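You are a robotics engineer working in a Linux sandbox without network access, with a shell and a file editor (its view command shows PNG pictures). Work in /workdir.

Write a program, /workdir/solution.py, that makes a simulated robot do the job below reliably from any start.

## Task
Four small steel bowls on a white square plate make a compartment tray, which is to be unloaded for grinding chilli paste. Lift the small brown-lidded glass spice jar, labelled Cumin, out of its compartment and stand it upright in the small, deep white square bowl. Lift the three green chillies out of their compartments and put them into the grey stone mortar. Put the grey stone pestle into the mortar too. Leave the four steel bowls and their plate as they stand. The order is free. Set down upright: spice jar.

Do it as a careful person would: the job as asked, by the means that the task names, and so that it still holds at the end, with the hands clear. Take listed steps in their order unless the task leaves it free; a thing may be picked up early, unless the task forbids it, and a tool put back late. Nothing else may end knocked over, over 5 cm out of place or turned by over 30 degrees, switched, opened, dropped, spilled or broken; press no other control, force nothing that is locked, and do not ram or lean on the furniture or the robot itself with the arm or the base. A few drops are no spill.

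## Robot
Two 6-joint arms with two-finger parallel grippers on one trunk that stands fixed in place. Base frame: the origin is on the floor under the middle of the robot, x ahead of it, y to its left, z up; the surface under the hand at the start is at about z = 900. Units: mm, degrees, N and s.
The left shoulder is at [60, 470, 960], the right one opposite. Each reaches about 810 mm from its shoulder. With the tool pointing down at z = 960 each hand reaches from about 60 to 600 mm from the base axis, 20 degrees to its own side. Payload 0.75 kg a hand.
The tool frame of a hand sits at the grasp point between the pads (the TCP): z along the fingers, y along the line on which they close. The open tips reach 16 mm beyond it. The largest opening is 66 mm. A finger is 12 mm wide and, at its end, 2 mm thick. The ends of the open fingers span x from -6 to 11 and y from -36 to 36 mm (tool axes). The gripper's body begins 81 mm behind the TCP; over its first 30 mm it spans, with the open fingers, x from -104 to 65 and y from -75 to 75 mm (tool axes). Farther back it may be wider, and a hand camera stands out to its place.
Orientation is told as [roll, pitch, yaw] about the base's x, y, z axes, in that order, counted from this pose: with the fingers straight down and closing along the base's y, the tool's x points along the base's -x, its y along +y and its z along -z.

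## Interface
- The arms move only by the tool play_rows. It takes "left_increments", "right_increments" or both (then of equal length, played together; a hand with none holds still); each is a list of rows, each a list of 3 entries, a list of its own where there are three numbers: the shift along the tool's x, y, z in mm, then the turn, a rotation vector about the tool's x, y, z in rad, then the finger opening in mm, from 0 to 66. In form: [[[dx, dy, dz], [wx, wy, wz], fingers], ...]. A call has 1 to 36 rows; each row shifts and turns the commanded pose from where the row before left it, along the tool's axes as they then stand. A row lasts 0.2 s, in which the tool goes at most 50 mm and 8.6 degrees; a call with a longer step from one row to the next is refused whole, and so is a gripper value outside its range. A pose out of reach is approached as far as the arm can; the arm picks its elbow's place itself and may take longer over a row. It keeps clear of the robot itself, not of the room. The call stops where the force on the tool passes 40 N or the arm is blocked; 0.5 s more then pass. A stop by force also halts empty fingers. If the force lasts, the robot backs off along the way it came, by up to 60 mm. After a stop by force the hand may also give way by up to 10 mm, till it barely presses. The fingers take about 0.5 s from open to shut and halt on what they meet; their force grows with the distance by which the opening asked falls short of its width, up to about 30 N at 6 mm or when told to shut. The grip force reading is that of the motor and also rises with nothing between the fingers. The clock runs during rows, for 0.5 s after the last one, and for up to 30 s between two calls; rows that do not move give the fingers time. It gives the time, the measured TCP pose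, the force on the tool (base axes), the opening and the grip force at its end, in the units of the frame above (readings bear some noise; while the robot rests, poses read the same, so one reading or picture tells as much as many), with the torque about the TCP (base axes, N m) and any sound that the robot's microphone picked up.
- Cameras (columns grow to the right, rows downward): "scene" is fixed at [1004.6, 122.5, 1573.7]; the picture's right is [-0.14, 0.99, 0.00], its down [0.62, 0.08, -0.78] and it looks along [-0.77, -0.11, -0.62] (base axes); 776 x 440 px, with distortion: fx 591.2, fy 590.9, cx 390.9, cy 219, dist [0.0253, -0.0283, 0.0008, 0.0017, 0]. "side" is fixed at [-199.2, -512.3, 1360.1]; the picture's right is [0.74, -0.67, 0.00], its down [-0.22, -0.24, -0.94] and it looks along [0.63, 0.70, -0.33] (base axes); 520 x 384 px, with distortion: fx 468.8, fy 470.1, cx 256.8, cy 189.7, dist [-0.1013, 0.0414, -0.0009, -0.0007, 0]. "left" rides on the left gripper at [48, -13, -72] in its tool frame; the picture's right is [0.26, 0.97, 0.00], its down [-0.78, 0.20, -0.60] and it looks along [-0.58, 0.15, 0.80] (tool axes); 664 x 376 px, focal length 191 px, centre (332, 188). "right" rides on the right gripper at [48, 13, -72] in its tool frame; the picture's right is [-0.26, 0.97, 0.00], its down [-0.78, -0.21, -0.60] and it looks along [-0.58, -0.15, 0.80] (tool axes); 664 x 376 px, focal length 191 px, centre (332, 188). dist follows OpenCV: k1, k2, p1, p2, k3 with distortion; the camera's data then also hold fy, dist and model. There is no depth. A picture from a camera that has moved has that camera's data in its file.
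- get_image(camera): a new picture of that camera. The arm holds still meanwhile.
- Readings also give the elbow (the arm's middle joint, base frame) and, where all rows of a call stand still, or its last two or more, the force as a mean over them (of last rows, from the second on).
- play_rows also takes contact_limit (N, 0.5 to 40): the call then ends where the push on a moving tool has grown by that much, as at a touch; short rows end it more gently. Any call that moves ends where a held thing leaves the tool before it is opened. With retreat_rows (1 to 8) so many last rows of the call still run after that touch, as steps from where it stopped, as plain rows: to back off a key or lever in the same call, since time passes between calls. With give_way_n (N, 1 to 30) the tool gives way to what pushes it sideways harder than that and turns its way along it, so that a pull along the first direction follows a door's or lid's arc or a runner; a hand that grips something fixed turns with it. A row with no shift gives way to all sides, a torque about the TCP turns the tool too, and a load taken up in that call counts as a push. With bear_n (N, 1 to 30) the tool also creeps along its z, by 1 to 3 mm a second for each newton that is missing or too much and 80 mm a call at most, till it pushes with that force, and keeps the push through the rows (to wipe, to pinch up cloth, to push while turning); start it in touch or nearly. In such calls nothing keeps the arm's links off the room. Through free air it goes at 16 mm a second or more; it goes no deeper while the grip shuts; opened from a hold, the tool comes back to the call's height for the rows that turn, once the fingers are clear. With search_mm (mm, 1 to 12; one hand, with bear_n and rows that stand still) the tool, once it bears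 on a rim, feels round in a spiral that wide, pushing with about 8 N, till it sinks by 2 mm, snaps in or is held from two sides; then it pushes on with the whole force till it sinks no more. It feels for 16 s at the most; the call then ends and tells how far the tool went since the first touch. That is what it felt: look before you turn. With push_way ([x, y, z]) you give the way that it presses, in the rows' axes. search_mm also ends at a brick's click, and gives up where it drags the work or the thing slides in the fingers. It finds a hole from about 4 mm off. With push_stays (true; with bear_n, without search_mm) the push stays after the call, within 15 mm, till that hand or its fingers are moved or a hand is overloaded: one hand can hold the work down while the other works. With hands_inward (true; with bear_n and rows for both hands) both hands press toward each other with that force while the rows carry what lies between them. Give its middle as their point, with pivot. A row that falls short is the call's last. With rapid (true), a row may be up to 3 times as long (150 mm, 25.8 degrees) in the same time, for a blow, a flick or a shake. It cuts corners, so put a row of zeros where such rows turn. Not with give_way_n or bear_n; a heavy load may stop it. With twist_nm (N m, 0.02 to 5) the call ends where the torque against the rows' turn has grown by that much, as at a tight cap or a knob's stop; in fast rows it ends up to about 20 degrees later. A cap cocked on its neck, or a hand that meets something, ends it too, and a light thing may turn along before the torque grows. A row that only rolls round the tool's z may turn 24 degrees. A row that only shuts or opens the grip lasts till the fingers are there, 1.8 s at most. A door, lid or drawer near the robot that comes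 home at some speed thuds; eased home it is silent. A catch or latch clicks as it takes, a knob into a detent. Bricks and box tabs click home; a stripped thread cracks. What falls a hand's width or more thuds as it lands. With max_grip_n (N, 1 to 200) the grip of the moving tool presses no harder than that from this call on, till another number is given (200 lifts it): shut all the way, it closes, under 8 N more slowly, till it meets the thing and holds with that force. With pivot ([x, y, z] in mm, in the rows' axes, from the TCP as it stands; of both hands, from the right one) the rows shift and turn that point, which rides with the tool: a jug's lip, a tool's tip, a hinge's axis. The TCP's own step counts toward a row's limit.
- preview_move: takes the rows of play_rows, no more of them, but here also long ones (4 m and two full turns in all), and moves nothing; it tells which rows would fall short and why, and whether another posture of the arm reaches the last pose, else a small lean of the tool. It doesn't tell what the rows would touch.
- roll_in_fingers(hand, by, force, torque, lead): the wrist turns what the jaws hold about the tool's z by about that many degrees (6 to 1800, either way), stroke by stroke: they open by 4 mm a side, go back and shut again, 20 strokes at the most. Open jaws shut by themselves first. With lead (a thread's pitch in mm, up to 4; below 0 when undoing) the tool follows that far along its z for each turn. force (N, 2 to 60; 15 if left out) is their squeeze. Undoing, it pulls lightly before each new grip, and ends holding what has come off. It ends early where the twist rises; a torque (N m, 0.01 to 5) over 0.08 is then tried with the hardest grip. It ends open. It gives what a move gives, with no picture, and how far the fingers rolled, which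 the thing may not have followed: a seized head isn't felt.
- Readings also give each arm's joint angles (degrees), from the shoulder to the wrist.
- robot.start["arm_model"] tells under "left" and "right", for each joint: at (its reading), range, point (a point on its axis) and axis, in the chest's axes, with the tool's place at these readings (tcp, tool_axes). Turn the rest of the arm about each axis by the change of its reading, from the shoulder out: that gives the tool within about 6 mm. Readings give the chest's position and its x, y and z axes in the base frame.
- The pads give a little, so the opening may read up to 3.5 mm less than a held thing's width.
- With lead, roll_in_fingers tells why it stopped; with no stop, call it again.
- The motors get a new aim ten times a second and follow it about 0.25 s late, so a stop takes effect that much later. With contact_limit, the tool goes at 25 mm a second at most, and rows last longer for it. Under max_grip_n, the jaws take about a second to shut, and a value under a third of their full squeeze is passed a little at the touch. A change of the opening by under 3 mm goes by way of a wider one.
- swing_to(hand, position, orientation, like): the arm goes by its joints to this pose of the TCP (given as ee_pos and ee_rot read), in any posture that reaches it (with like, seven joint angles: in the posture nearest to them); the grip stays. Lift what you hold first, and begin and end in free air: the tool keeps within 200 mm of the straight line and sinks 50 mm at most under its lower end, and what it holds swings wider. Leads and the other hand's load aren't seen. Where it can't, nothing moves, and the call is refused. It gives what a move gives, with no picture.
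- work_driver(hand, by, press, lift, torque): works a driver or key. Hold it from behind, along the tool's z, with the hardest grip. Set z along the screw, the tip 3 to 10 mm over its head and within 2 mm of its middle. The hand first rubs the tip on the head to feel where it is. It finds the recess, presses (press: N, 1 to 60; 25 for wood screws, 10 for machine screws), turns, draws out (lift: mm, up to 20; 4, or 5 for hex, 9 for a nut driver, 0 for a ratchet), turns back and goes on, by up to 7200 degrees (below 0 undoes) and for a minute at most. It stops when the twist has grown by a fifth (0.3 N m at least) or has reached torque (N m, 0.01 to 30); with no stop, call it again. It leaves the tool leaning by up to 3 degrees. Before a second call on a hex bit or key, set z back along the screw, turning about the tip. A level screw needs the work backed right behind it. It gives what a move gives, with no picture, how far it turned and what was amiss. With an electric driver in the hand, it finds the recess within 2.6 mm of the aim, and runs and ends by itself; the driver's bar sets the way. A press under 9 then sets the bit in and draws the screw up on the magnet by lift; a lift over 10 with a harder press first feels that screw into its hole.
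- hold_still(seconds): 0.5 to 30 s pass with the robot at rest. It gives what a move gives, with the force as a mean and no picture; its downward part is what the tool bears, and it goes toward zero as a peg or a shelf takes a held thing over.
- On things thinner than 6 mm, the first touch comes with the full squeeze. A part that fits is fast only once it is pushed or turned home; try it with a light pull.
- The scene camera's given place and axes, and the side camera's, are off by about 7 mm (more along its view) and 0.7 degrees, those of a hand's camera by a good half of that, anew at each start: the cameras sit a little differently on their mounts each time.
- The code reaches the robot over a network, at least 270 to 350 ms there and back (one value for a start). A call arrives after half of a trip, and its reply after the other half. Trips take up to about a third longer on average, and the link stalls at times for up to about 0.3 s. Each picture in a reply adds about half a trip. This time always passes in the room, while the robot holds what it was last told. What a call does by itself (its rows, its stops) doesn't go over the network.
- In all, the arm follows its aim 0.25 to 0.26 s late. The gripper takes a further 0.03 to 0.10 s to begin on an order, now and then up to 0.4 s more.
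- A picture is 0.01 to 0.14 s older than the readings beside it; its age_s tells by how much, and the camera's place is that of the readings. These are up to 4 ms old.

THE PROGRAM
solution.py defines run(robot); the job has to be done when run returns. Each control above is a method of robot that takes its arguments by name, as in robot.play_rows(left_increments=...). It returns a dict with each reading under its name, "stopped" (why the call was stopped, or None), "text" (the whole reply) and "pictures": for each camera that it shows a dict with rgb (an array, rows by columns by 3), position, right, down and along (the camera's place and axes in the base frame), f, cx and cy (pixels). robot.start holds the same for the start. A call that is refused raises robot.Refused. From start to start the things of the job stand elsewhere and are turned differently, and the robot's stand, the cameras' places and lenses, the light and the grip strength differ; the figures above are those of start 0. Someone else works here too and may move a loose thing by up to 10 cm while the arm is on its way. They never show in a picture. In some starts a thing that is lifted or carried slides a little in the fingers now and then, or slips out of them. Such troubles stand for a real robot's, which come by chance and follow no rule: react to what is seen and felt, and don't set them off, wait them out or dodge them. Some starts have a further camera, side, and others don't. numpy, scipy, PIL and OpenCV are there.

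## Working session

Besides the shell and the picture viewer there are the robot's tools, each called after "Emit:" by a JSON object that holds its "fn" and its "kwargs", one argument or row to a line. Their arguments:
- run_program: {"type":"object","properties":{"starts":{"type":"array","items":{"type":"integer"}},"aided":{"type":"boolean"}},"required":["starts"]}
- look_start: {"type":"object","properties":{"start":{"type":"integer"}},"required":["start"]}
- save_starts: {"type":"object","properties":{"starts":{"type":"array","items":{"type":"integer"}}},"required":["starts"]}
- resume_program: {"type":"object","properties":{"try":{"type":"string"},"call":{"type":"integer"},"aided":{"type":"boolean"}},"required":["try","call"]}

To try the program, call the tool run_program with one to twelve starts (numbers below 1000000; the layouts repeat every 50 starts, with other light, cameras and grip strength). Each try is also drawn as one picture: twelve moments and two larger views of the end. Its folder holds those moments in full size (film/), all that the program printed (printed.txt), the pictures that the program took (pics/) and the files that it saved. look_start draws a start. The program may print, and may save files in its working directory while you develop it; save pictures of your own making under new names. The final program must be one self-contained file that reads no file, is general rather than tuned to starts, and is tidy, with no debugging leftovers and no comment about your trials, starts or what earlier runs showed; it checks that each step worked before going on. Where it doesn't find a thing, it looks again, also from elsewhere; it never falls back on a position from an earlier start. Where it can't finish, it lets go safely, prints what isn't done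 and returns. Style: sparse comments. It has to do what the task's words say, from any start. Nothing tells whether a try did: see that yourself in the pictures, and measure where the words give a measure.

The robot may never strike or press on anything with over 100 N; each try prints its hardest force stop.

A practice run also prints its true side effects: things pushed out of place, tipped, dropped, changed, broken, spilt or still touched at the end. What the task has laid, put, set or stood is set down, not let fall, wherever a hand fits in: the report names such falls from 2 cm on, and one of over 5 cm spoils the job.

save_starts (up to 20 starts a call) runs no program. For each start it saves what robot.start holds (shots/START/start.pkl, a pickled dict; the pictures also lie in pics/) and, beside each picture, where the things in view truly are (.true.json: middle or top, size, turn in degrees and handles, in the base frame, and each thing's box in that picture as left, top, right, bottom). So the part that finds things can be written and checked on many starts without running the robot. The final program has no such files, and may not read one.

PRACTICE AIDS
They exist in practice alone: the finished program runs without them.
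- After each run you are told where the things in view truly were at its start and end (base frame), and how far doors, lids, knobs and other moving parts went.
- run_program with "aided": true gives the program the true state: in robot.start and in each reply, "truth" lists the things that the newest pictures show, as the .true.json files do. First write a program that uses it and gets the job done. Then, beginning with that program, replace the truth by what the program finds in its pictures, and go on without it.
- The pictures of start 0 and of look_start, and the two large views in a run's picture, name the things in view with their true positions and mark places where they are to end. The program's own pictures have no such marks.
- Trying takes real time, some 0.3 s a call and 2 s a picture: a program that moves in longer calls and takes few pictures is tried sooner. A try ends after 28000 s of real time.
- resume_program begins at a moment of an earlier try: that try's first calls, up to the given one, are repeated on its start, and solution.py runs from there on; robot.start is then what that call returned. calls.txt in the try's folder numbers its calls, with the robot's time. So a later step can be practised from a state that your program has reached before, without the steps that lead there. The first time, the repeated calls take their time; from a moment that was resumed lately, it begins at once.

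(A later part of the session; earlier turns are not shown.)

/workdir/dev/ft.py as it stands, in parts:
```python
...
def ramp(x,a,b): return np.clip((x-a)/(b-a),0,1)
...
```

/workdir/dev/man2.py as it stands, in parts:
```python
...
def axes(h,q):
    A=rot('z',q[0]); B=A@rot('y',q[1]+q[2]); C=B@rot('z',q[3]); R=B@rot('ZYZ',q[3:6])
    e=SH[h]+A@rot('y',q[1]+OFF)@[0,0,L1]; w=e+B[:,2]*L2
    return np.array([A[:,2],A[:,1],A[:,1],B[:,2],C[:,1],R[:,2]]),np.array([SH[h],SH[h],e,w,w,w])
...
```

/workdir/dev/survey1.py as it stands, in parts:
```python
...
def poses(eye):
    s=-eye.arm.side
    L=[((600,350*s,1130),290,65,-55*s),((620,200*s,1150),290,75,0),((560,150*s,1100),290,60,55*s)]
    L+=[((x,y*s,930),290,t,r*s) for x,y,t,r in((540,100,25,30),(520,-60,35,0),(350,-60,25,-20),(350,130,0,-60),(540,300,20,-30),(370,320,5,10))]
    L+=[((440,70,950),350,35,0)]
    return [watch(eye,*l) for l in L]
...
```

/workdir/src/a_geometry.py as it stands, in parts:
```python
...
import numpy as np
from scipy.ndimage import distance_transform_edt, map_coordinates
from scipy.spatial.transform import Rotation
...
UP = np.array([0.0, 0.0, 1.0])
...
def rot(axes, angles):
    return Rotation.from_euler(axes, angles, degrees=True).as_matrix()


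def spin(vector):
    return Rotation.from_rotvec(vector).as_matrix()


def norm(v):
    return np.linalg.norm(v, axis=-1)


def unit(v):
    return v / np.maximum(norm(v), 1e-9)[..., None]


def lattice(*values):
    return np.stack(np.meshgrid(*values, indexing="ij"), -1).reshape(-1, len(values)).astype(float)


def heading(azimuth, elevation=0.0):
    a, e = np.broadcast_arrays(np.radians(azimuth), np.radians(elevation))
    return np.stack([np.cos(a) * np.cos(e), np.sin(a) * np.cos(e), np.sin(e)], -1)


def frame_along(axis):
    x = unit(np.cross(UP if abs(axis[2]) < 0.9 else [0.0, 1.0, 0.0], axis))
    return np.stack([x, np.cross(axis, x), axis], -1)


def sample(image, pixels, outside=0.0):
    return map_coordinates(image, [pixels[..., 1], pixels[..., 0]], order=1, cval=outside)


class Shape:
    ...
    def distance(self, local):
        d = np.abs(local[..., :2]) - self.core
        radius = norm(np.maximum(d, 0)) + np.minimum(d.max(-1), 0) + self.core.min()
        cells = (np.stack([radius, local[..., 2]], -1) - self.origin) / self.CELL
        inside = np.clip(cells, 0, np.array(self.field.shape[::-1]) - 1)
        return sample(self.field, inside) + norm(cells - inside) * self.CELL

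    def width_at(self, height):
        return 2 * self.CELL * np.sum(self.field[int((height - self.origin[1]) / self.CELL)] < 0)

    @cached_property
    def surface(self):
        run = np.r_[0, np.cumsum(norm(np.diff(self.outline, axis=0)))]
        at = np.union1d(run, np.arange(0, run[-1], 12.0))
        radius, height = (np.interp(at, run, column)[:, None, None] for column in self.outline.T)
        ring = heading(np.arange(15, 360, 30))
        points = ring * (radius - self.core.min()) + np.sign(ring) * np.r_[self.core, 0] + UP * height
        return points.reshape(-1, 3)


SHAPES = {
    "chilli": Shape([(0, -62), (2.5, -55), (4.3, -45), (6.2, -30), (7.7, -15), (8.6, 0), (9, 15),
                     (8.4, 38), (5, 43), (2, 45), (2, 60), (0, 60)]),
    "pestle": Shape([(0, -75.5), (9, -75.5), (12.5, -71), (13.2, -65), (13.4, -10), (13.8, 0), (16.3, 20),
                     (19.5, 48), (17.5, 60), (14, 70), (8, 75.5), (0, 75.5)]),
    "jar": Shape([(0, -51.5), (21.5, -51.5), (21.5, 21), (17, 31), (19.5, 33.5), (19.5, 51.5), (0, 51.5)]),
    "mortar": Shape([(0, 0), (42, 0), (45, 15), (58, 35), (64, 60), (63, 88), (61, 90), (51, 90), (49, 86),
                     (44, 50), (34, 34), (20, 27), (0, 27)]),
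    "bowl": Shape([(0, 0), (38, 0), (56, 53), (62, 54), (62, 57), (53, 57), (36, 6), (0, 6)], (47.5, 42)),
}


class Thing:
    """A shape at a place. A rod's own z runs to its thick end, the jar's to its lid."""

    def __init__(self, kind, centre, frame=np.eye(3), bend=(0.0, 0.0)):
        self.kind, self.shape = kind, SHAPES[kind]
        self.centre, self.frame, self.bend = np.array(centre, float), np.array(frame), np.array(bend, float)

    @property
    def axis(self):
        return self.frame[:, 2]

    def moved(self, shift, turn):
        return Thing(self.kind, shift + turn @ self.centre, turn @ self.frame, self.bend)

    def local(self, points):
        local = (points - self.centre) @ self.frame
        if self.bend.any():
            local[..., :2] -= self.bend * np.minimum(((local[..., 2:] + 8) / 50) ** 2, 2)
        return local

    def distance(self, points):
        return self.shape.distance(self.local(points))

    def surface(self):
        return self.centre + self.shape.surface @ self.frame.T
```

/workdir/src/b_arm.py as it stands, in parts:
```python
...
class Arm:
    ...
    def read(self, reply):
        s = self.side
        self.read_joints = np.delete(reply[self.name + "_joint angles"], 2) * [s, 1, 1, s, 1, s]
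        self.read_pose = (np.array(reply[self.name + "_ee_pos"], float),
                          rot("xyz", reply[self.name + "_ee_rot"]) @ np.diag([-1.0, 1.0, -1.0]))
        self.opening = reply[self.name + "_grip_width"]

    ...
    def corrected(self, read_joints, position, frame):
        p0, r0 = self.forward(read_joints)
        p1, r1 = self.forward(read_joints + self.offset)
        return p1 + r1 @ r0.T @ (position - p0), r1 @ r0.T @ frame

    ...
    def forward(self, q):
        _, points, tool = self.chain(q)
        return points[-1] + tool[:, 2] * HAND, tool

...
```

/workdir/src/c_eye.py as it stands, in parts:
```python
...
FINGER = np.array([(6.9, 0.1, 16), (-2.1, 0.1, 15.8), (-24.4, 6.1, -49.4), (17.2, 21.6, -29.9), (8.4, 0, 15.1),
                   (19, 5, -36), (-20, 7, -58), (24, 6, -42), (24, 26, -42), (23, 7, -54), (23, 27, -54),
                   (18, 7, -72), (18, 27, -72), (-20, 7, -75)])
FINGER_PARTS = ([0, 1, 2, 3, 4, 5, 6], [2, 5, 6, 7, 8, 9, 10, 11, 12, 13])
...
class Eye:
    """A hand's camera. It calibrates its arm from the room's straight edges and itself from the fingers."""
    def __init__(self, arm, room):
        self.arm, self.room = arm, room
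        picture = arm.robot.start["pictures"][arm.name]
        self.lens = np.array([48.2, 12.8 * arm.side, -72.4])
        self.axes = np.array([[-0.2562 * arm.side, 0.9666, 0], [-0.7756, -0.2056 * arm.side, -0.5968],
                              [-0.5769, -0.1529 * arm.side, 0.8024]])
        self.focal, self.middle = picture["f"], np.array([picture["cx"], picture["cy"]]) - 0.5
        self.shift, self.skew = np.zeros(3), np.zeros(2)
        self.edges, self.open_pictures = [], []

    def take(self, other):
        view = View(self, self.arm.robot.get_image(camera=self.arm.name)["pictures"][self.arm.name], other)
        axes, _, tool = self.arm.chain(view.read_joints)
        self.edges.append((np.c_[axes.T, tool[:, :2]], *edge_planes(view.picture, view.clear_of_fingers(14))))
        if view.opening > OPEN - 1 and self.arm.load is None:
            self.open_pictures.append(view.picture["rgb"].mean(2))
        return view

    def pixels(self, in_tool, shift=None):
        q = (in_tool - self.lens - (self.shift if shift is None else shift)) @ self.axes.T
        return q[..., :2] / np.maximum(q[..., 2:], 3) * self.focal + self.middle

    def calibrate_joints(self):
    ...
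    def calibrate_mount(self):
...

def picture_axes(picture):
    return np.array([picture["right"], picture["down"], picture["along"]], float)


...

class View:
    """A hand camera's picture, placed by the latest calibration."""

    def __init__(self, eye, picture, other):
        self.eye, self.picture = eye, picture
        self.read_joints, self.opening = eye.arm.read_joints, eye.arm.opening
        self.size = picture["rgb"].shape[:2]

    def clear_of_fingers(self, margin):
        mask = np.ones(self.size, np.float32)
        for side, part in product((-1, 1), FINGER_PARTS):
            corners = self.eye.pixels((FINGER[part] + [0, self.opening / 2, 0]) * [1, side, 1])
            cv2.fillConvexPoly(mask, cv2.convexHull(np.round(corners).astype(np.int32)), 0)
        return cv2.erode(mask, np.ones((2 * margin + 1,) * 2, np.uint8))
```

View /workdir/dev/g1.png

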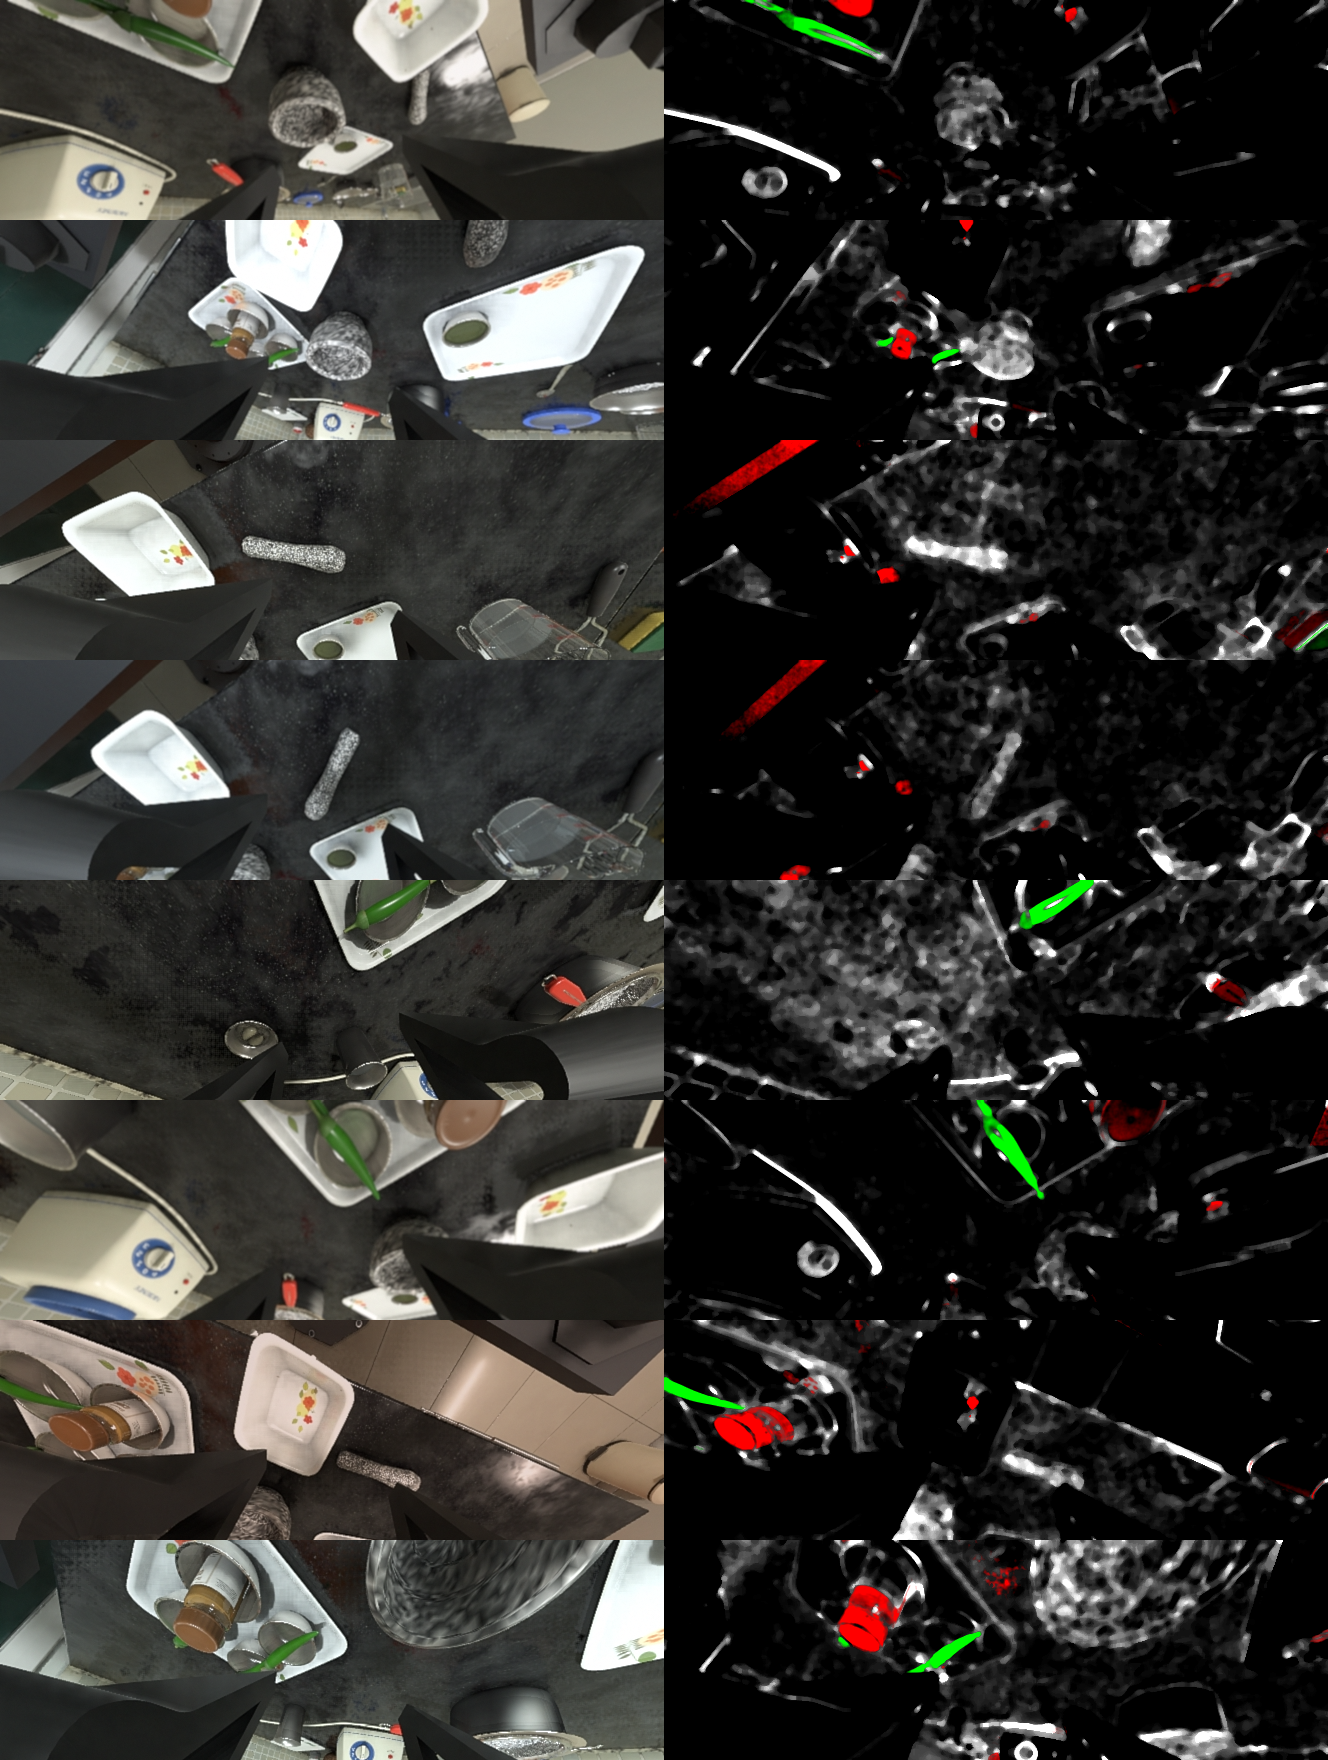

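```bash
cd /workdir && python3 - <<'EOF'
s=open('src/c_eye.py').read()
i=s.index('class View:')
s=s[:i]+'''def ramp(x, low, high):
    return np.clip((x - low) / (high - low), 0, 1)


class View:
    """A hand camera's picture, placed by the latest calibration."""

    def __init__(self, eye, picture):
        self.eye, self.picture = eye, picture
        self.read_joints, self.read_pose, self.opening = eye.arm.read_joints, eye.arm.read_pose, eye.arm.opening
        self.place()

    def place(self):
        eye, (p0, r0) = self.eye, self.read_pose
        p1, r1 = eye.arm.corrected(self.read_joints, p0, r0)
        self.position = p1 + r1 @ (r0.T @ (self.picture["position"] - p0) + eye.shift)
        self.axes = picture_axes(self.picture) @ r0 @ (r1 @ rot("xy", eye.skew)).T

    def project(self, points):
        q = (points - self.position) @ self.axes.T
        return q[..., :2] / np.maximum(q[..., 2:], 1e-3) * self.eye.focal + self.eye.middle

    def clear_of_fingers(self, margin):
        mask = np.ones(self.picture["rgb"].shape[:2], np.float32)
        for side, part in product((-1, 1), FINGER_PARTS):
            corners = self.eye.pixels((FINGER[part] + [0, self.opening / 2, 0]) * [1, side, 1])
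            cv2.fillConvexPoly(mask, cv2.convexHull(np.round(corners).astype(np.int32)), 0)
        return cv2.erode(mask, np.ones((2 * margin + 1,) * 2, np.uint8))
'''
s=s.replace('''    def take(self, other):
        view = View(self, self.arm.robot.get_image(camera=self.arm.name)["pictures"][self.arm.name], other)''','''    def take(self):
        view = View(self, self.arm.robot.get_image(camera=self.arm.name)["pictures"][self.arm.name])''')
open('src/c_eye.py','w').write(s)
EOF
cat > dev/h.py <<'EOF'
import sys,pickle,json,time,types,glob,os
for n in sorted(glob.glob('/workdir/src/*.py')): exec(compile(open(n).read(),n,'exec'))
np.set_printoptions(suppress=True,linewidth=200,precision=1)
KIND={'spice jar':'jar','square bowl':'bowl','chilli':'chilli','mortar':'mortar','pestle':'pestle'}
def things(T):
    out=[]
    for t in T:
        k=KIND.get(t['name'])
        if k in('chilli','pestle'): out.append(Thing(k,t['centre'],frame_along(heading(t['yaw']))))
        elif k=='jar': out.append(Thing(k,np.add(t['centre'],[0,0,1.5])))
        elif k: out.append(Thing(k,t['centre'][:2]+[900],rot('z',t['yaw'])))
    return out
def survey_data(s):
    log,st=pickle.load(open(f'/workdir/runs/007_start{s}/log.pkl','rb'))
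    rb=types.SimpleNamespace(start=st); A={h:Arm(rb,h) for h in('right','left')}; E={h:Eye(A[h],np.eye(3)) for h in A}
    V=[];T={}
    for e in log:
        for t in e['truth']: T[t['name'],tuple(np.round(np.array(t['centre'])/30+.37))]=t
        h=e['cam']
        if h not in A: continue
        a=A[h]; a.read_joints=e['q'][h]; a.read_pose=a.forward(a.read_joints); a.opening=e['g'][h]
        rb.get_image=lambda camera:dict(pictures={h:e['pic']})
        v=E[h].take(); v.tag=e['tag']; V.append(v)
    return A,E,V,things(T.values())
EOF
cat > dev/t1.py <<'EOF'
exec(open('/workdir/dev/h.py').read())
X=[];Y=[];rng=np.random.default_rng(0)
def sil(v,t):
    m=np.zeros((376,664),np.uint8); P=t.surface()
    if ((P-v.position)@v.axes[2]).min()>20: cv2.fillConvexPoly(m,cv2.convexHull(v.project(P).round().astype(np.int32)),1)
    return m
for s in range(12):
    A,E,V,W=survey_data(s)
    for h in E: E[h].calibrate_joints(); E[h].calibrate_mount(); print(s,h,A[h].offset,E[h].shift,E[h].skew,end=' ')
    print()
    for h in E:
      VV=[v for v in V if v.eye is E[h] and v.tag!='wall']
      g=np.concatenate([v.picture['rgb'][:130].mean(2).ravel() for v in VV]); med,wh=np.percentile(g,[35,95]); o=[]
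      for v in VV:
        v.place(); rgb=v.picture['rgb']; ok=v.clear_of_fingers(5)>0
        st=sum(sil(v,t) for t in W if t.kind in('mortar','pestle')); oth=sum(sil(v,t) for t in W if t.kind not in('mortar','pestle'))
        pos=(cv2.erode(st,np.ones((7,7)))>0)&ok&(oth==0); neg=(cv2.dilate(st,np.ones((41,41)))>0)&(cv2.dilate(st,np.ones((7,7)))==0)&ok
        G=cv2.GaussianBlur(rgb.mean(2).astype(np.float32),(0,0),0.5)
        k=cv2.getStructuringElement(cv2.MORPH_ELLIPSE,(7,7))
        c=cv2.medianBlur(cv2.morphologyEx(G,cv2.MORPH_CLOSE,k),5); op=cv2.medianBlur(cv2.morphologyEx(G,cv2.MORPH_OPEN,k),5)
        T=cv2.medianBlur(np.log((cv2.morphologyEx(G,cv2.MORPH_CLOSE,k)+40)/(cv2.morphologyEx(G,cv2.MORPH_OPEN,k)+40)),5)
        F=np.dstack([c/wh,T,c/med,cv2.medianBlur(G,5)/wh])
        o.append(np.percentile(G[:130],[35,98]))
        for m,y in((pos,1),(neg,0)): f=F[m]; f=f[rng.permutation(len(f))[:1500]]; X.append(f); Y.append(np.full(len(f),y))
      print('   ',h,med,wh,np.array(o).T.round())  if s<2 else None
X=np.concatenate(X);Y=np.concatenate(Y)
bx=[0,.15,.2,.25,.3,.35,.4,.5,.6,.7,.8,.9,2]; by=[0,.02,.04,.06,.08,.11,.15,.2,.3,2]
H1=np.histogram2d(X[Y==1,0],X[Y==1,1],[bx,by])[0];H0=np.histogram2d(X[Y==0,0],X[Y==0,1],[bx,by])[0]
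print(by)
for b,a,c in zip(bx,H1,H0): print('%.2f'%b,(100*a/(a+c+1)).round().astype(int),((a+c)/1000).round().astype(int))
EOF
python3 dev/t1.py
```

```text
0 right [ 0.  -0.2  0.3  0.  -0.5  1.1] [ 2.8  2.2 -7. ] [-0.2  0.3] 0 left [ 1.1  1.4 -1.8 -4.3  3.5 -1.6] [ 0.   4.5 -3.2] [ 0.2 -0.1] 
    right 46.0 233.33333333333334 [[ 48.  47.  80.  46.  41.  39.  50.]
 [250. 241. 255. 254. 214. 211. 250.]]
    left 47.0 250.0 [[ 50.  55.  44.  81.  39.  48.  45.]
 [254. 219. 251. 255. 186. 253. 242.]]
1 right [ 0.4 -0.3  0.3 -1.1 -0.6  1.3] [ 0.8 -3.   0.8] [ 0.1 -0. ] 1 left [-0.6  0.8 -1.1  2.   2.1 -1. ] [ 1.8 -1.8  0.5] [-0.1  0.2] 
    right 43.333333333333336 193.33333333333334 [[ 48.  41.  80.  41.  38.  39.  48.]
 [229. 210. 239. 215. 184. 207. 235.]]
    left 44.0 218.33333333333334 [[ 41.  54.  40.  59.  46.  44.  42.]
 [238. 216. 211. 226. 242. 249. 228.]]
2 right [-0.5  0.6 -0.8  2.   1.5  3.4] [-1.  -3.2 -6.5] [ 0.  -0.4] 2 left [-0.4  0.6 -0.7  1.   1.5  0.8] [ 0.   2.5 -0.5] [-0.1  0.2] 
3 right [-0.6 -0.1  0.1  2.  -0.2 -4.5] [ 3.   2.5 -0.5] [0.1 0.2] 3 left [ 0.2  0.3 -0.3 -0.8  0.7 -1.4] [ 1.2 -0.2  0.2] [ 0.1 -0. ] 
4 right [ 0.2  0.4 -0.6 -0.6  1.2  2.3] [ 4.  -4.2 -9.5] [ 0.3 -0.1] 4 left [ 0.6 -1.1  1.4 -2.4 -2.9 -1.6] [ 1.8  6.  -2.5] [-0.2 -0.1] 
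5 right [-0.6 -0.1  0.1  1.4 -0.2 -0.9] [-0.2  2.8  6. ] [0.2 0.1] 5 left [-0.2 -0.8  1.1 -0.  -2.2  3.5] [ 2.8  1.8 -6.2] [-0.1  0.3] 
6 right [-0.4 -0.  -0.   2.3 -0.1 -1.9] [0.5 0.8 1.5] [-0.1 -0.2] 6 left [ 0.7  0.8 -1.  -2.9  1.9  4.3] [-1. -1.  1.] [-0.1  0. ] 
7 right [ 0.8  0.6 -0.8 -2.5  1.5 -0.9] [-4.5  3.2  6. ] [-0.1 -0.2] 7 left [ 0.2  0.5 -0.7 -1.8  1.3  1.9] [-3.  -4.   1.8] [-0.4  0.1] 
8 right [ 0.9 -0.2  0.2 -2.8 -0.5  1.5] [-3.   1.   4.2] [-0.1 -0. ] 8 left [-0.8 -0.2  0.2  1.8 -0.4  0.2] [-3.5  0.5  4.5] [-0.2 -0. ] 
9 right [ 0.2  1.1 -1.4 -0.6  2.8 -1.6] [ 3.2  2.2 -1.2] [-0.3 -0.5] 9 left [-0.   0.  -0.1 -0.8  0.1  6. ] [-2.  1.  0.] [-0.1  0.1] 
10 right [ 0.6  0.8 -1.1 -1.9  2.  -0.5] [-1.8 -0.5  7. ] [ 0.5 -0.2] 10 left [-1.1 -1.2  1.5  2.4 -2.9 -0.3] [ 4.8  1.  -7. ] [-0.  -0.2] 
11 right [-0.4  0.2 -0.2  2.3  0.4 -1.4] [-3.2  3.  -3.2] [-0.   0.1] 11 left [-0.8  0.1 -0.1  2.6  0.2 -0.7] [-3.2  0.5  1.8] [-0.2  0.1] 
[0, 0.02, 0.04, 0.06, 0.08, 0.11, 0.15, 0.2, 0.3, 2]
0.00 [ 7  3  4  6 11 27 38 42 13] [4 9 8 5 4 2 1 0 0]
0.15 [ 3  2  3  6 12 29 54 78 63] [ 8 19 15  9  7  3  2  1  0]
0.20 [ 3  2  4 10 22 42 68 86 94] [ 8 20 17 10  7  4  3  2  0]
0.25 [ 9  5 10 24 49 73 87 91 94] [ 4 11  9  6  5  4  4  3  1]
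0.30 [26 17 27 50 69 86 92 94 93] [1 3 3 3 3 4 4 4 1]
0.35 [35 39 56 68 81 92 93 94 89] [1 1 2 2 3 3 4 4 1]
0.40 [43 57 68 81 90 95 96 97 95] [ 1  1  2  2  4  7  8 11  4]
0.50 [30 71 78 86 91 95 97 98 96] [ 1  1  1  2  3  6  9 14  9]
0.60 [22 61 73 89 92 95 97 97 96] [ 1  1  1  1  2  4  7 10  8]
0.70 [16 36 54 68 81 91 95 96 92] [1 1 1 1 2 3 5 7 4]
0.80 [ 4 15 33 49 66 80 90 96 95] [1 1 1 1 1 2 2 4 3]
0.90 [ 0  2  6 19 22 44 55 81 88] [15  1  1  1  1  1  1  2  2]
```

```bash
cd /workdir && cat > dev/t2.py <<'EOF'
exec(open('/workdir/dev/h.py').read())
H=np.arange(-50,53,4.); acc={}; strips=[]
for s in range(12):
    A,E,V,W=survey_data(s); jar=[t for t in W if t.kind=='jar'][0]
    for h in E: E[h].calibrate_joints(); E[h].calibrate_mount()
    for h in E:
      VV=[v for v in V if v.eye is E[h] and v.tag!='wall']
      px=np.concatenate([v.picture['rgb'][:130:3,::3].reshape(-1,3) for v in VV]).astype(float); L=np.log(px+8); C=L-L.mean(1,keepdims=True)
      br=(px.mean(1)>120)&(px.max(1)<250)
      cast=np.median(C,0); 
      if s<5: print(s,h,100*cast,100*np.median(C[br],0))
      for v in VV:
        v.place(); L=np.log(cv2.GaussianBlur(v.picture['rgb'].astype(np.float32),(0,0),0.7)+8)-cast; ok=v.clear_of_fingers(5)
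        d=unit((v.position-jar.centre)*[1,1,0])
        for name,P in dict(top=jar.centre+UP*51.5,side=jar.centre+UP*42+d*19.5,band=jar.centre+UP*11+d*20).items():
            u=v.project(P[None])
            if sample(ok,u)[0]>.9: r,g,b=[sample(L[...,k],u)[0] for k in range(3)]; acc.setdefault(name,[]).append((r-g,g-b,(r-g)-(g-b),(r-g)/max(r-b,.01)))
for k,a in acc.items(): print(k,len(a)); print(100*np.percentile(a,[2,10,50,90,98],axis=0).T)
EOF
python3 dev/t2.py
```

```text
0 right [  8.6   2.4 -11.2] [  8.2   2.5 -11. ]
0 left [ 2.9  3.7 -6.7] [ 2.1  3.5 -5.7]
1 right [ 4.8  1.8 -6.8] [ 3.8  1.7 -5.3]
1 left [ 0.7  2.1 -3. ] [-1.   1.9 -0.9]
2 right [ 2.1  2.2 -4.3] [ 2.7  2.4 -5.4]
2 left [ 4.4  1.9 -6.5] [ 2.4  1.7 -4. ]
3 right [-2.2  1.   1. ] [-1.8  1.2  0.5]
3 left [-1.4  0.7  0.6] [-2.1  0.7  1.3]
4 right [ 2.7  2.2 -5. ] [ 2.3  2.1 -4.3]
4 left [ 2.   1.  -3.1] [ 0.6  0.9 -1.7]
top 77
[[20.3 24.3 32.7 36.1 37.2]
 [14.7 20.1 31.5 37.5 39.2]
 [-3.5 -2.6  0.8  4.7  7.6]
 [47.5 48.3 50.6 54.6 60. ]]
side 72
[[13.2 19.3 30.  34.5 35.6]
 [14.3 20.3 29.2 35.5 38.3]
 [-4.7 -3.   0.5  3.2  5.6]
 [42.5 47.5 50.4 52.9 58.1]]
band 75
[[  0.3   8.5  21.4  24.   25.2]
 [  2.9  10.1  39.4  46.4  48. ]
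 [-23.7 -22.9 -17.   -1.8  -0.4]
 [  9.3  33.   35.6  43.2  48.6]]
```

```bash
cd /workdir && python3 - <<'EOF'
s=open('src/c_eye.py').read()
s=s.replace('''        self.edges, self.open_pictures = [], []
''','''        self.cast, self.white = np.zeros(3), 230.0
        self.edges, self.open_pictures = [], []
''')
s=s.replace('''

def picture_axes''','''
    def calibrate_colour(self, views):
        pixels = np.concatenate([view.picture["rgb"][view.clear_of_fingers(5) > 0][::9] for view in views])
        logs = np.log(pixels + 8.0)
        self.cast = np.median(logs - logs.mean(1, keepdims=True), 0)
        self.white = np.clip(np.percentile(pixels.mean(1), 96), 150, 250)


def picture_axes''')
s+='''
    @cached_property
    def cues(self):
        """Maps from 0 to 1 of how much each pixel looks like a material; NaN where a hand is in the way."""
        rgb = cv2.GaussianBlur(self.picture["rgb"].astype(np.float32), (0, 0), 0.6)
        red, green, blue = (np.log(rgb + 8) - self.eye.cast).transpose(2, 0, 1)
        hue = (red - green) / np.maximum(red - blue, 0.05)
        brown = ramp(red - blue, 0.18, 0.42) * ramp(hue, 0.15, 0.25) * ramp(hue, 0.78, 0.66)
        grey = rgb.mean(2) / np.float32(self.eye.white)
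        disc = cv2.getStructuringElement(cv2.MORPH_ELLIPSE, (7, 7))
        upper, lower = (cv2.morphologyEx(grey, way, disc) for way in (cv2.MORPH_CLOSE, cv2.MORPH_OPEN))
        grain = cv2.medianBlur(np.log((upper + 0.18) / (lower + 0.18)), 5)
        light = ramp(upper + 1.2 * np.minimum(grain, 0.2), 0.28, 0.58)
        leafy = ramp(np.minimum(green - red, 0.6 * (green - blue)), 0.12, 0.34)
        maps = {"green": leafy, "brown": brown, "lid": brown * ramp(hue, 0.39, 0.46),
                "solid": np.maximum(light, brown), "white": ramp(grey, 0.4, 0.8),
                "stone": light * ramp(upper - 2 * grain, 0.8, 0.55) * (0.4 + 0.6 * ramp(grain, 0.02, 0.07))
                * (1 - np.maximum(leafy, brown))}
        clear = self.clear_of_fingers(3) > 0
        return {name: np.where(clear, image, np.nan).astype(np.float32) for name, image in maps.items()}

    def cue_at(self, name, points):
        pixels = np.clip(self.project(points), -9, 9999).astype(np.float32).reshape(-1, 2)
        table = np.resize(pixels, (len(pixels) // 1024 + 1, 1024, 2))
        values = cv2.remap(self.cues[name], table, None, cv2.INTER_LINEAR, borderValue=np.nan)
        return values.ravel()[:len(pixels)].reshape(points.shape[:-1])
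'''
open('src/c_eye.py','w').write(s)
s=open('src/a_geometry.py').read()
s=s.replace('''        return self.frame[:, 2]
''','''        return self.frame[..., 2]

    def varied(self, changes):
        """One or many copies, each changed by a shift, a rotation vector in degrees and a bend."""
        return Thing(self.kind, self.centre + changes[..., :3], spin(np.radians(changes[..., 3:6])) @ self.frame,
                     self.bend + changes[..., 6:])
''')
s=s.replace('''    x = unit(np.cross(UP if abs(axis[2]) < 0.9 else [0.0, 1.0, 0.0], axis))''','''    x = unit(np.cross(np.where(np.abs(axis[..., 2:]) < 0.9, UP, [0.0, 1.0, 0.0]), axis))''')
s=s.replace('''self.bend * np.minimum(((local[..., 2:] + 8) / 50) ** 2, 2)''','''self.bend * bow(local[..., 2:])''')
s=s.replace('''class Thing:''','''def bow(station):
    return np.minimum(((station + 8) / 50) ** 2, 2)


class Thing:''')
open('src/a_geometry.py','w').write(s)
EOF
cat > src/d_see.py <<'EOF'


# ---------------------------------------------------------------- finding things

def ring(height, radius, angles, ball=0.0):
    return [(height, radius, ball, angle) for angle in angles]


def flanks(kind, stations):
    return [probe for s in stations for probe in ring(s, SHAPES[kind].width_at(s) / 2, (0, 180))]


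# Points on each silhouette, by cue: a ring's height and radius, a ball rolled along it, and the
# direction round the line of sight in which the silhouette is met (90 is along the thing's axis).
PROBES = {
    "chilli": {"green": flanks("chilli", (-52, -42, -31, -20, -9, 2, 13, 24, 35)) + ring(-59, 0, [90], 2)
               + ring(36, 0, (40, 140), 8.4)},
    "pestle": {"stone": flanks("pestle", (-62, -46, -30, -14, 2, 18, 34))
               + ring(-68, 6, (230, 270, 310), 7.5) + ring(56, 0, (0, 45, 90, 135, 180), 19.3)},
    "jar": {"lid": ring(51, 19, range(0, 181, 30)) + ring(34, 19.5, range(180, 361, 30)),
            "brown": ring(42, 19.5, (0, 180)) + ring(16, 20, (0, 180)) + ring(8, 20, (0, 180)),
            "solid": flanks("jar", (-12, -30)) + ring(-51, 21, (200, 270, 340))},
    "mortar": {"stone": ring(89, 63, range(0, 181, 12)) + ring(40, 14, range(190, 351, 20), 45)},
    "bowl": {"white": np.arange(0, 360, 12)},
}
# The cue that marks a thing, its blob's radius, the blob's station and the heights at which it may lie.
MARKS = {"chilli": ("green", 8, 15, range(908, 985, 8)), "pestle": ("stone", 17, 40, (919,)),
         "jar": ("lid", 17, 42, range(921, 1002, 10)), "mortar": ("stone", 55, 60, (960,)),
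         "bowl": ("white", 55, 56, (956,))}
STANDING = np.array([1, 1, 0, 0, 0, 1, 0, 0.0])
FREEDOM = {"chilli": np.array([1, 1, 1, 1, 1, 1, 0.5, 0.5]), "pestle": np.array([1, 1, 1, 1, 1, 1, 0, 0.0]),
           "jar": np.array([1, 1, 1, 1, 1, 1, 0, 0.0]), "mortar": STANDING, "bowl": STANDING}


def silhouette(poses, probes, viewpoint):
    """For many poses of a thing: points on its silhouette, the outward directions, and the depth of material."""
    centre, axis = poses.centre[:, None], poses.axis[:, None]
    if poses.kind == "bowl":
        corner = np.clip(heading(probes) * 75, [-47.5, -42, 0], [47.5, 42, 0])
        outward = unit(heading(probes) * 75 - corner)
        turn = poses.frame.transpose(0, 2, 1)
        return centre + (corner + 20 * outward + 56 * UP) @ turn, outward @ turn, 20.0
    height, radius, ball, angle = np.array(probes).T[..., None]
    middle = centre + height * axis
    if poses.bend.any():
        middle = middle + bow(height) * np.sum(poses.frame[..., :2] * poses.bend[..., None, :], -1)[:, None]
    sight = unit(middle - viewpoint)
    across = unit(np.cross(sight, axis))
    outward = np.cos(np.radians(angle)) * across + np.sin(np.radians(angle)) * np.cross(across, sight)
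    spoke = unit(outward - np.sum(outward * axis, -1, keepdims=True) * axis)
    return middle + radius * spoke + ball * outward, outward, radius + ball


def evidence(poses, view, slack):
    """For many poses: the contrast across the silhouette, and how much of it is in view, both per probe."""
    contrasts = []
    for cue, probes in PROBES[poses.kind].items():
        points, outward, depth = silhouette(poses, probes, view.position)
        margin = slack + 1.6 * norm(points - view.position)[..., None] / view.eye.focal
        contrasts.append(view.cue_at(cue, points - np.minimum(margin, depth) * outward)
                         - view.cue_at(cue, points + margin * outward))
    contrasts = np.concatenate(contrasts, 1)
    return np.nansum(contrasts, 1) / contrasts.shape[1], np.isfinite(contrasts).mean(1)


def match(poses, views, slack=0.0):
    contrast, seen = sum(np.array(evidence(poses, view, slack))
                         * np.clip((280 / norm(poses.centre - view.position)) ** 2, 0, 2) for view in views)
    return contrast / (seen + 0.5)


def judge(thing, view):
    """How well the visible part of a thing matches a view, and how much of it that is."""
    contrast, seen = np.ravel(evidence(thing.varied(np.zeros((1, 8))), view, 2.0))
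    return contrast / max(seen, 0.1), seen


def refine(thing, views, spread, slack=3.0, loyalty=0.002):
    """Fit a pose to the views by the cross-entropy method. `spread` holds the ways and amounts it may be off."""
    views = [view for view in views if judge(thing, view)[1] > 0.2]
    if not views:
        return thing, 0.0
    ways = np.diag(spread)[spread > 0] if spread.ndim == 1 else spread
    mean, root = np.zeros(len(ways)), np.eye(len(ways))
    random = np.random.default_rng(0)
    for shrink in np.geomspace(1, 0.08, 9):
        trials = mean + random.standard_normal((30 * len(ways), len(ways))) @ root.T
        scores = match(thing.varied(trials @ ways), views, slack * shrink) - loyalty * np.sum(trials ** 2, 1)
        elite = trials[np.argsort(-scores)[:len(trials) // 8]] - mean
        root = np.linalg.cholesky(elite.T @ elite / len(elite) + (0.15 * shrink) ** 2 * np.eye(len(ways)))
        mean = mean + elite.mean(0)
    return thing.varied(mean @ ways), match(thing.varied(mean[None] @ ways), views, 1.5)[0]


def blobs(kind, views, count):
    """Places where the views agree on a patch of the thing's colour and size."""
    cue, radius, _, heights = MARKS[kind]
    cell = 4 if radius < 10 else 6
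    xs, ys = np.arange(200, 760, cell), np.arange(-520, 520, cell)
    points = lattice(heights, xs, ys)[:, [1, 2, 0]]
    total, seen = 0.0, 0.7
    for view in views:
        values = view.cue_at(cue, points)
        total, seen = total + np.nan_to_num(values), seen + np.isfinite(values)
    volume = (total / seen).reshape(len(heights), len(xs), len(ys))
    inner, outer = (gaussian_filter(volume, np.array([0, k, k]) * radius / cell) for k in (0.55, 1.3))
    response = (inner - outer) * inner
    reach = int(max(radius, 24) / cell) | 1
    peaks = np.flatnonzero((response == maximum_filter(response, (5, reach, reach))) & (response > 0.01))
    return points[peaks[np.argsort(-response.ravel()[peaks])[:count]]]


def find(kind, views, count=1):
    """Search the whole counter; returns up to `count` separate things with their scores, best first."""
    station = MARKS[kind][2]
    if kind in ("mortar", "bowl"):
        options = lattice(range(0, 180 if kind == "bowl" else 1, 12), *[range(-18, 19, 9)] * 2, [-station])
        frames, offsets = rot("z", options[:, :1]), options[:, 1:]
    else:
        slopes = {"chilli": range(-40, 41, 20), "pestle": [2], "jar": (0, 25, 50, 70, 90)}[kind]
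        slides = {"chilli": (-12, 5, 22), "pestle": range(-15, 101, 14), "jar": [0]}[kind]
        azimuth, slope, slide = lattice(range(0, 360, 10), slopes, slides).T
        frames = frame_along(heading(azimuth, slope))
        offsets = frames[..., 2] * (slide[:, None] - station)
    slack = min(MARKS[kind][1] / 2, 8)
    rough = []
    for point in blobs(kind, views, 8 + 4 * count):
        scores = match(Thing(kind, point + offsets, frames), views, slack)
        best = scores.argmax()
        rough.append((Thing(kind, point + offsets[best], frames[best]), scores[best]))
    rough = sorted(rough, key=lambda pair: -pair[1])[:2 + 2 * count]
    spread = 7 * (STANDING if kind == "pestle" else FREEDOM[kind])
    fits = [refine(thing, views, spread, slack) for thing, score in rough if score > 0.15]
    found = []
    for thing, score in sorted(fits, key=lambda pair: -pair[1]):
        if all(other.distance(thing.surface()).mean() > 8 for other, _ in found):
            found.append((thing, score))
    return found
EOF
sed -i 's/from scipy.ndimage import distance_transform_edt, map_coordinates/from scipy.ndimage import distance_transform_edt, gaussian_filter, map_coordinates, maximum_filter/' src/a_geometry.py
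cat > dev/t3.py <<'EOF'
exec(open('/workdir/dev/h.py').read())
def err(t,W):
    u=min((w for w in W if w.kind==t.kind),key=lambda w:norm(w.centre-t.centre))
    a=np.degrees(np.arccos(np.clip(abs(t.frame[:,0]@u.frame[:,0]) if t.kind=='bowl' else t.axis@u.axis,-1,1)))
    return '%d,%d,%d/%d'%(*(t.centre-u.centre).round(),round(a))
for s in map(int,sys.argv[1:]):
    A,E,V,W=survey_data(s); S=[v for v in V if v.tag=='survey']
    for h in E: E[h].calibrate_joints(); E[h].calibrate_mount(); E[h].calibrate_colour([v for v in S if v.eye is E[h]])
    for v in V: v.place()
    t0=time.time(); o=[]
    for k in PROBES:
        F=find(k,S,3 if k=='chilli' else 1); n=3 if k=='chilli' else 1
        o.append(k[0]+' '+' '.join('%.2f %s'%(sc,err(t,W) if i<n else '') for i,(t,sc) in enumerate(F[:n+1])))
    print(s,'%.0fs'%(time.time()-t0),'| '.join(o),flush=True)
EOF
export OMP_NUM_THREADS=1 OPENBLAS_NUM_THREADS=1; python3 dev/t3.py 0 1 2 3 4 5 > /tmp/a & python3 dev/t3.py 6 7 8 9 10 11 >/tmp/b; wait; cat /tmp/a /tmp/b
```

```text
0 3s c 0.47 1,-6,3/3 0.40 1,-23,4/43 0.39 -2,-8,2/7 0.39 | p 0.47 -9,-9,-2/2 0.26 | j 0.40 -11,-16,-2/7 0.23 | m 0.44 -6,-8,0/0| b 0.38 -11,-11,0/0 0.20 
1 3s c 0.58 1,-5,1/5 0.56 -2,-12,14/37 0.56 0,-23,1/168 0.47 | p 0.51 -4,4,2/2 0.25 | j 0.61 -4,1,0/4 0.32 | m 0.52 0,0,0/0| b 0.62 -4,0,0/0 0.20 
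2 3s c 0.76 -4,-21,1/172 0.65 0,2,-2/11 0.54 -10,-14,24/45 0.50 | p 0.58 -4,-1,2/2 0.24 | j 0.56 -4,6,1/7 0.17 | m 0.42 -2,4,0/0| b 0.64 -4,1,0/1 0.24 
3 3s c 0.79 -1,-20,0/175 0.71 0,-1,2/2 0.65 -6,-7,18/34 0.49 | p 0.47 0,-1,2/2| j 0.61 -4,5,1/4 0.23 | m 0.45 -1,-1,0/0| b 0.75 -1,0,0/1 0.22 
4 3s c 0.57 -3,-34,6/172 0.54 -1,-3,4/13 0.53 -5,-15,16/151 0.38 | p 0.58 2,1,2/2 0.27 | j 0.53 3,-1,3/2 0.20 | m 0.42 5,5,0/0| b 0.62 2,1,0/1 0.24 
5 3s c 0.77 1,-25,4/174 0.70 0,-4,5/6 0.58 -9,-6,32/54 0.52 | p 0.52 3,2,2/2 0.30 | j 0.62 2,0,0/1 0.23 | m 0.47 6,2,0/0| b 0.53 -1,-6,0/90 0.24 
6 3s c 0.65 0,-2,2/9 0.57 0,-18,-1/172 0.44 4,-15,-8/150 0.29 | p 0.53 -3,-7,2/2 0.31 | j 0.50 -8,5,6/1 0.21 | m 0.44 -2,-7,0/0 0.11 | b 0.33 -3,0,0/7 0.22 
7 3s c 0.72 -1,-33,1/176 0.70 -1,-6,3/7 0.64 -7,-6,20/37 0.58 | p 0.49 -5,-3,2/2 0.28 | j 0.61 -6,3,2/6 0.17 | m 0.43 0,0,0/0 0.09 | b 0.70 -2,-2,0/0 0.23 
8 3s c 0.73 1,-26,3/169 0.68 0,-4,6/11 0.63 -2,-8,10/21 0.39 | p 0.40 0,5,2/178 0.27 | j 0.60 -2,0,1/5 0.59 | m 0.49 5,1,0/0| b 0.73 1,0,0/0 0.23 
9 3s c 0.71 -3,-3,-2/11 0.70 -2,-3,2/13 0.61 -1,-23,1/22 0.37 | p 0.51 -2,0,2/2 0.26 | j 0.60 -5,6,1/6 0.31 | m 0.47 1,-3,0/0 0.15 | b 0.66 -2,0,0/0 0.24 
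10 3s c 0.52 -8,-10,14/27 0.50 -3,-34,6/158 0.49 -2,-3,3/4 0.49 | p 0.52 2,4,2/2 0.28 | j 0.44 -223,66,58/80 0.41 | m 0.36 5,5,0/0| b 0.61 0,2,0/0 0.24 
11 3s c 0.67 -4,-10,1/5 0.65 -7,-2,14/26 0.65 -7,-5,16/53 0.59 | p 0.55 -1,3,2/2 0.24 | j 0.46 -45,-11,38/85 0.41 | m 0.37 0,7,0/0 0.15 | b 0.39 0,9,0/88 0.20 
```

```bash
cd /workdir && cat >> dev/h.py <<'EOF'
def draw(v,W,col=(255,0,255),im=None,sc=1):
    if im is None: im=cv2.resize(v.picture['rgb'][:,:,::-1],None,fx=sc,fy=sc,interpolation=cv2.INTER_CUBIC)
    for t in W:
        for cue,pr in PROBES[t.kind].items():
            P=silhouette(t.varied(np.zeros((1,8))),pr,v.position)[0][0]
            for u in (v.project(P)+.5)*sc-.5:
                if abs(u).max()<3000: cv2.circle(im,tuple(u.round().astype(int).tolist()),1,col,-1)
    return im
def sheet(f,ims,n=3):
    ims=list(ims)
    while len(ims)%n: ims.append(ims[0]*0)
    cv2.imwrite(f,np.vstack([np.hstack(ims[i:i+n]) for i in range(0,len(ims),n)]))
EOF
cat > dev/t4.py <<'EOF'
exec(open('/workdir/dev/h.py').read())
s=int(sys.argv[1])
A,E,V,W=survey_data(s); S=[v for v in V if v.tag=='survey']
for h in E: E[h].calibrate_joints(); E[h].calibrate_mount(); E[h].calibrate_colour([v for v in S if v.eye is E[h]])
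for v in V: v.place()
sheet('dev/g1.png',[draw(v,W)[:230] for v in S])
EOF
python3 dev/t4.py 0
```

```text
(no output)
```

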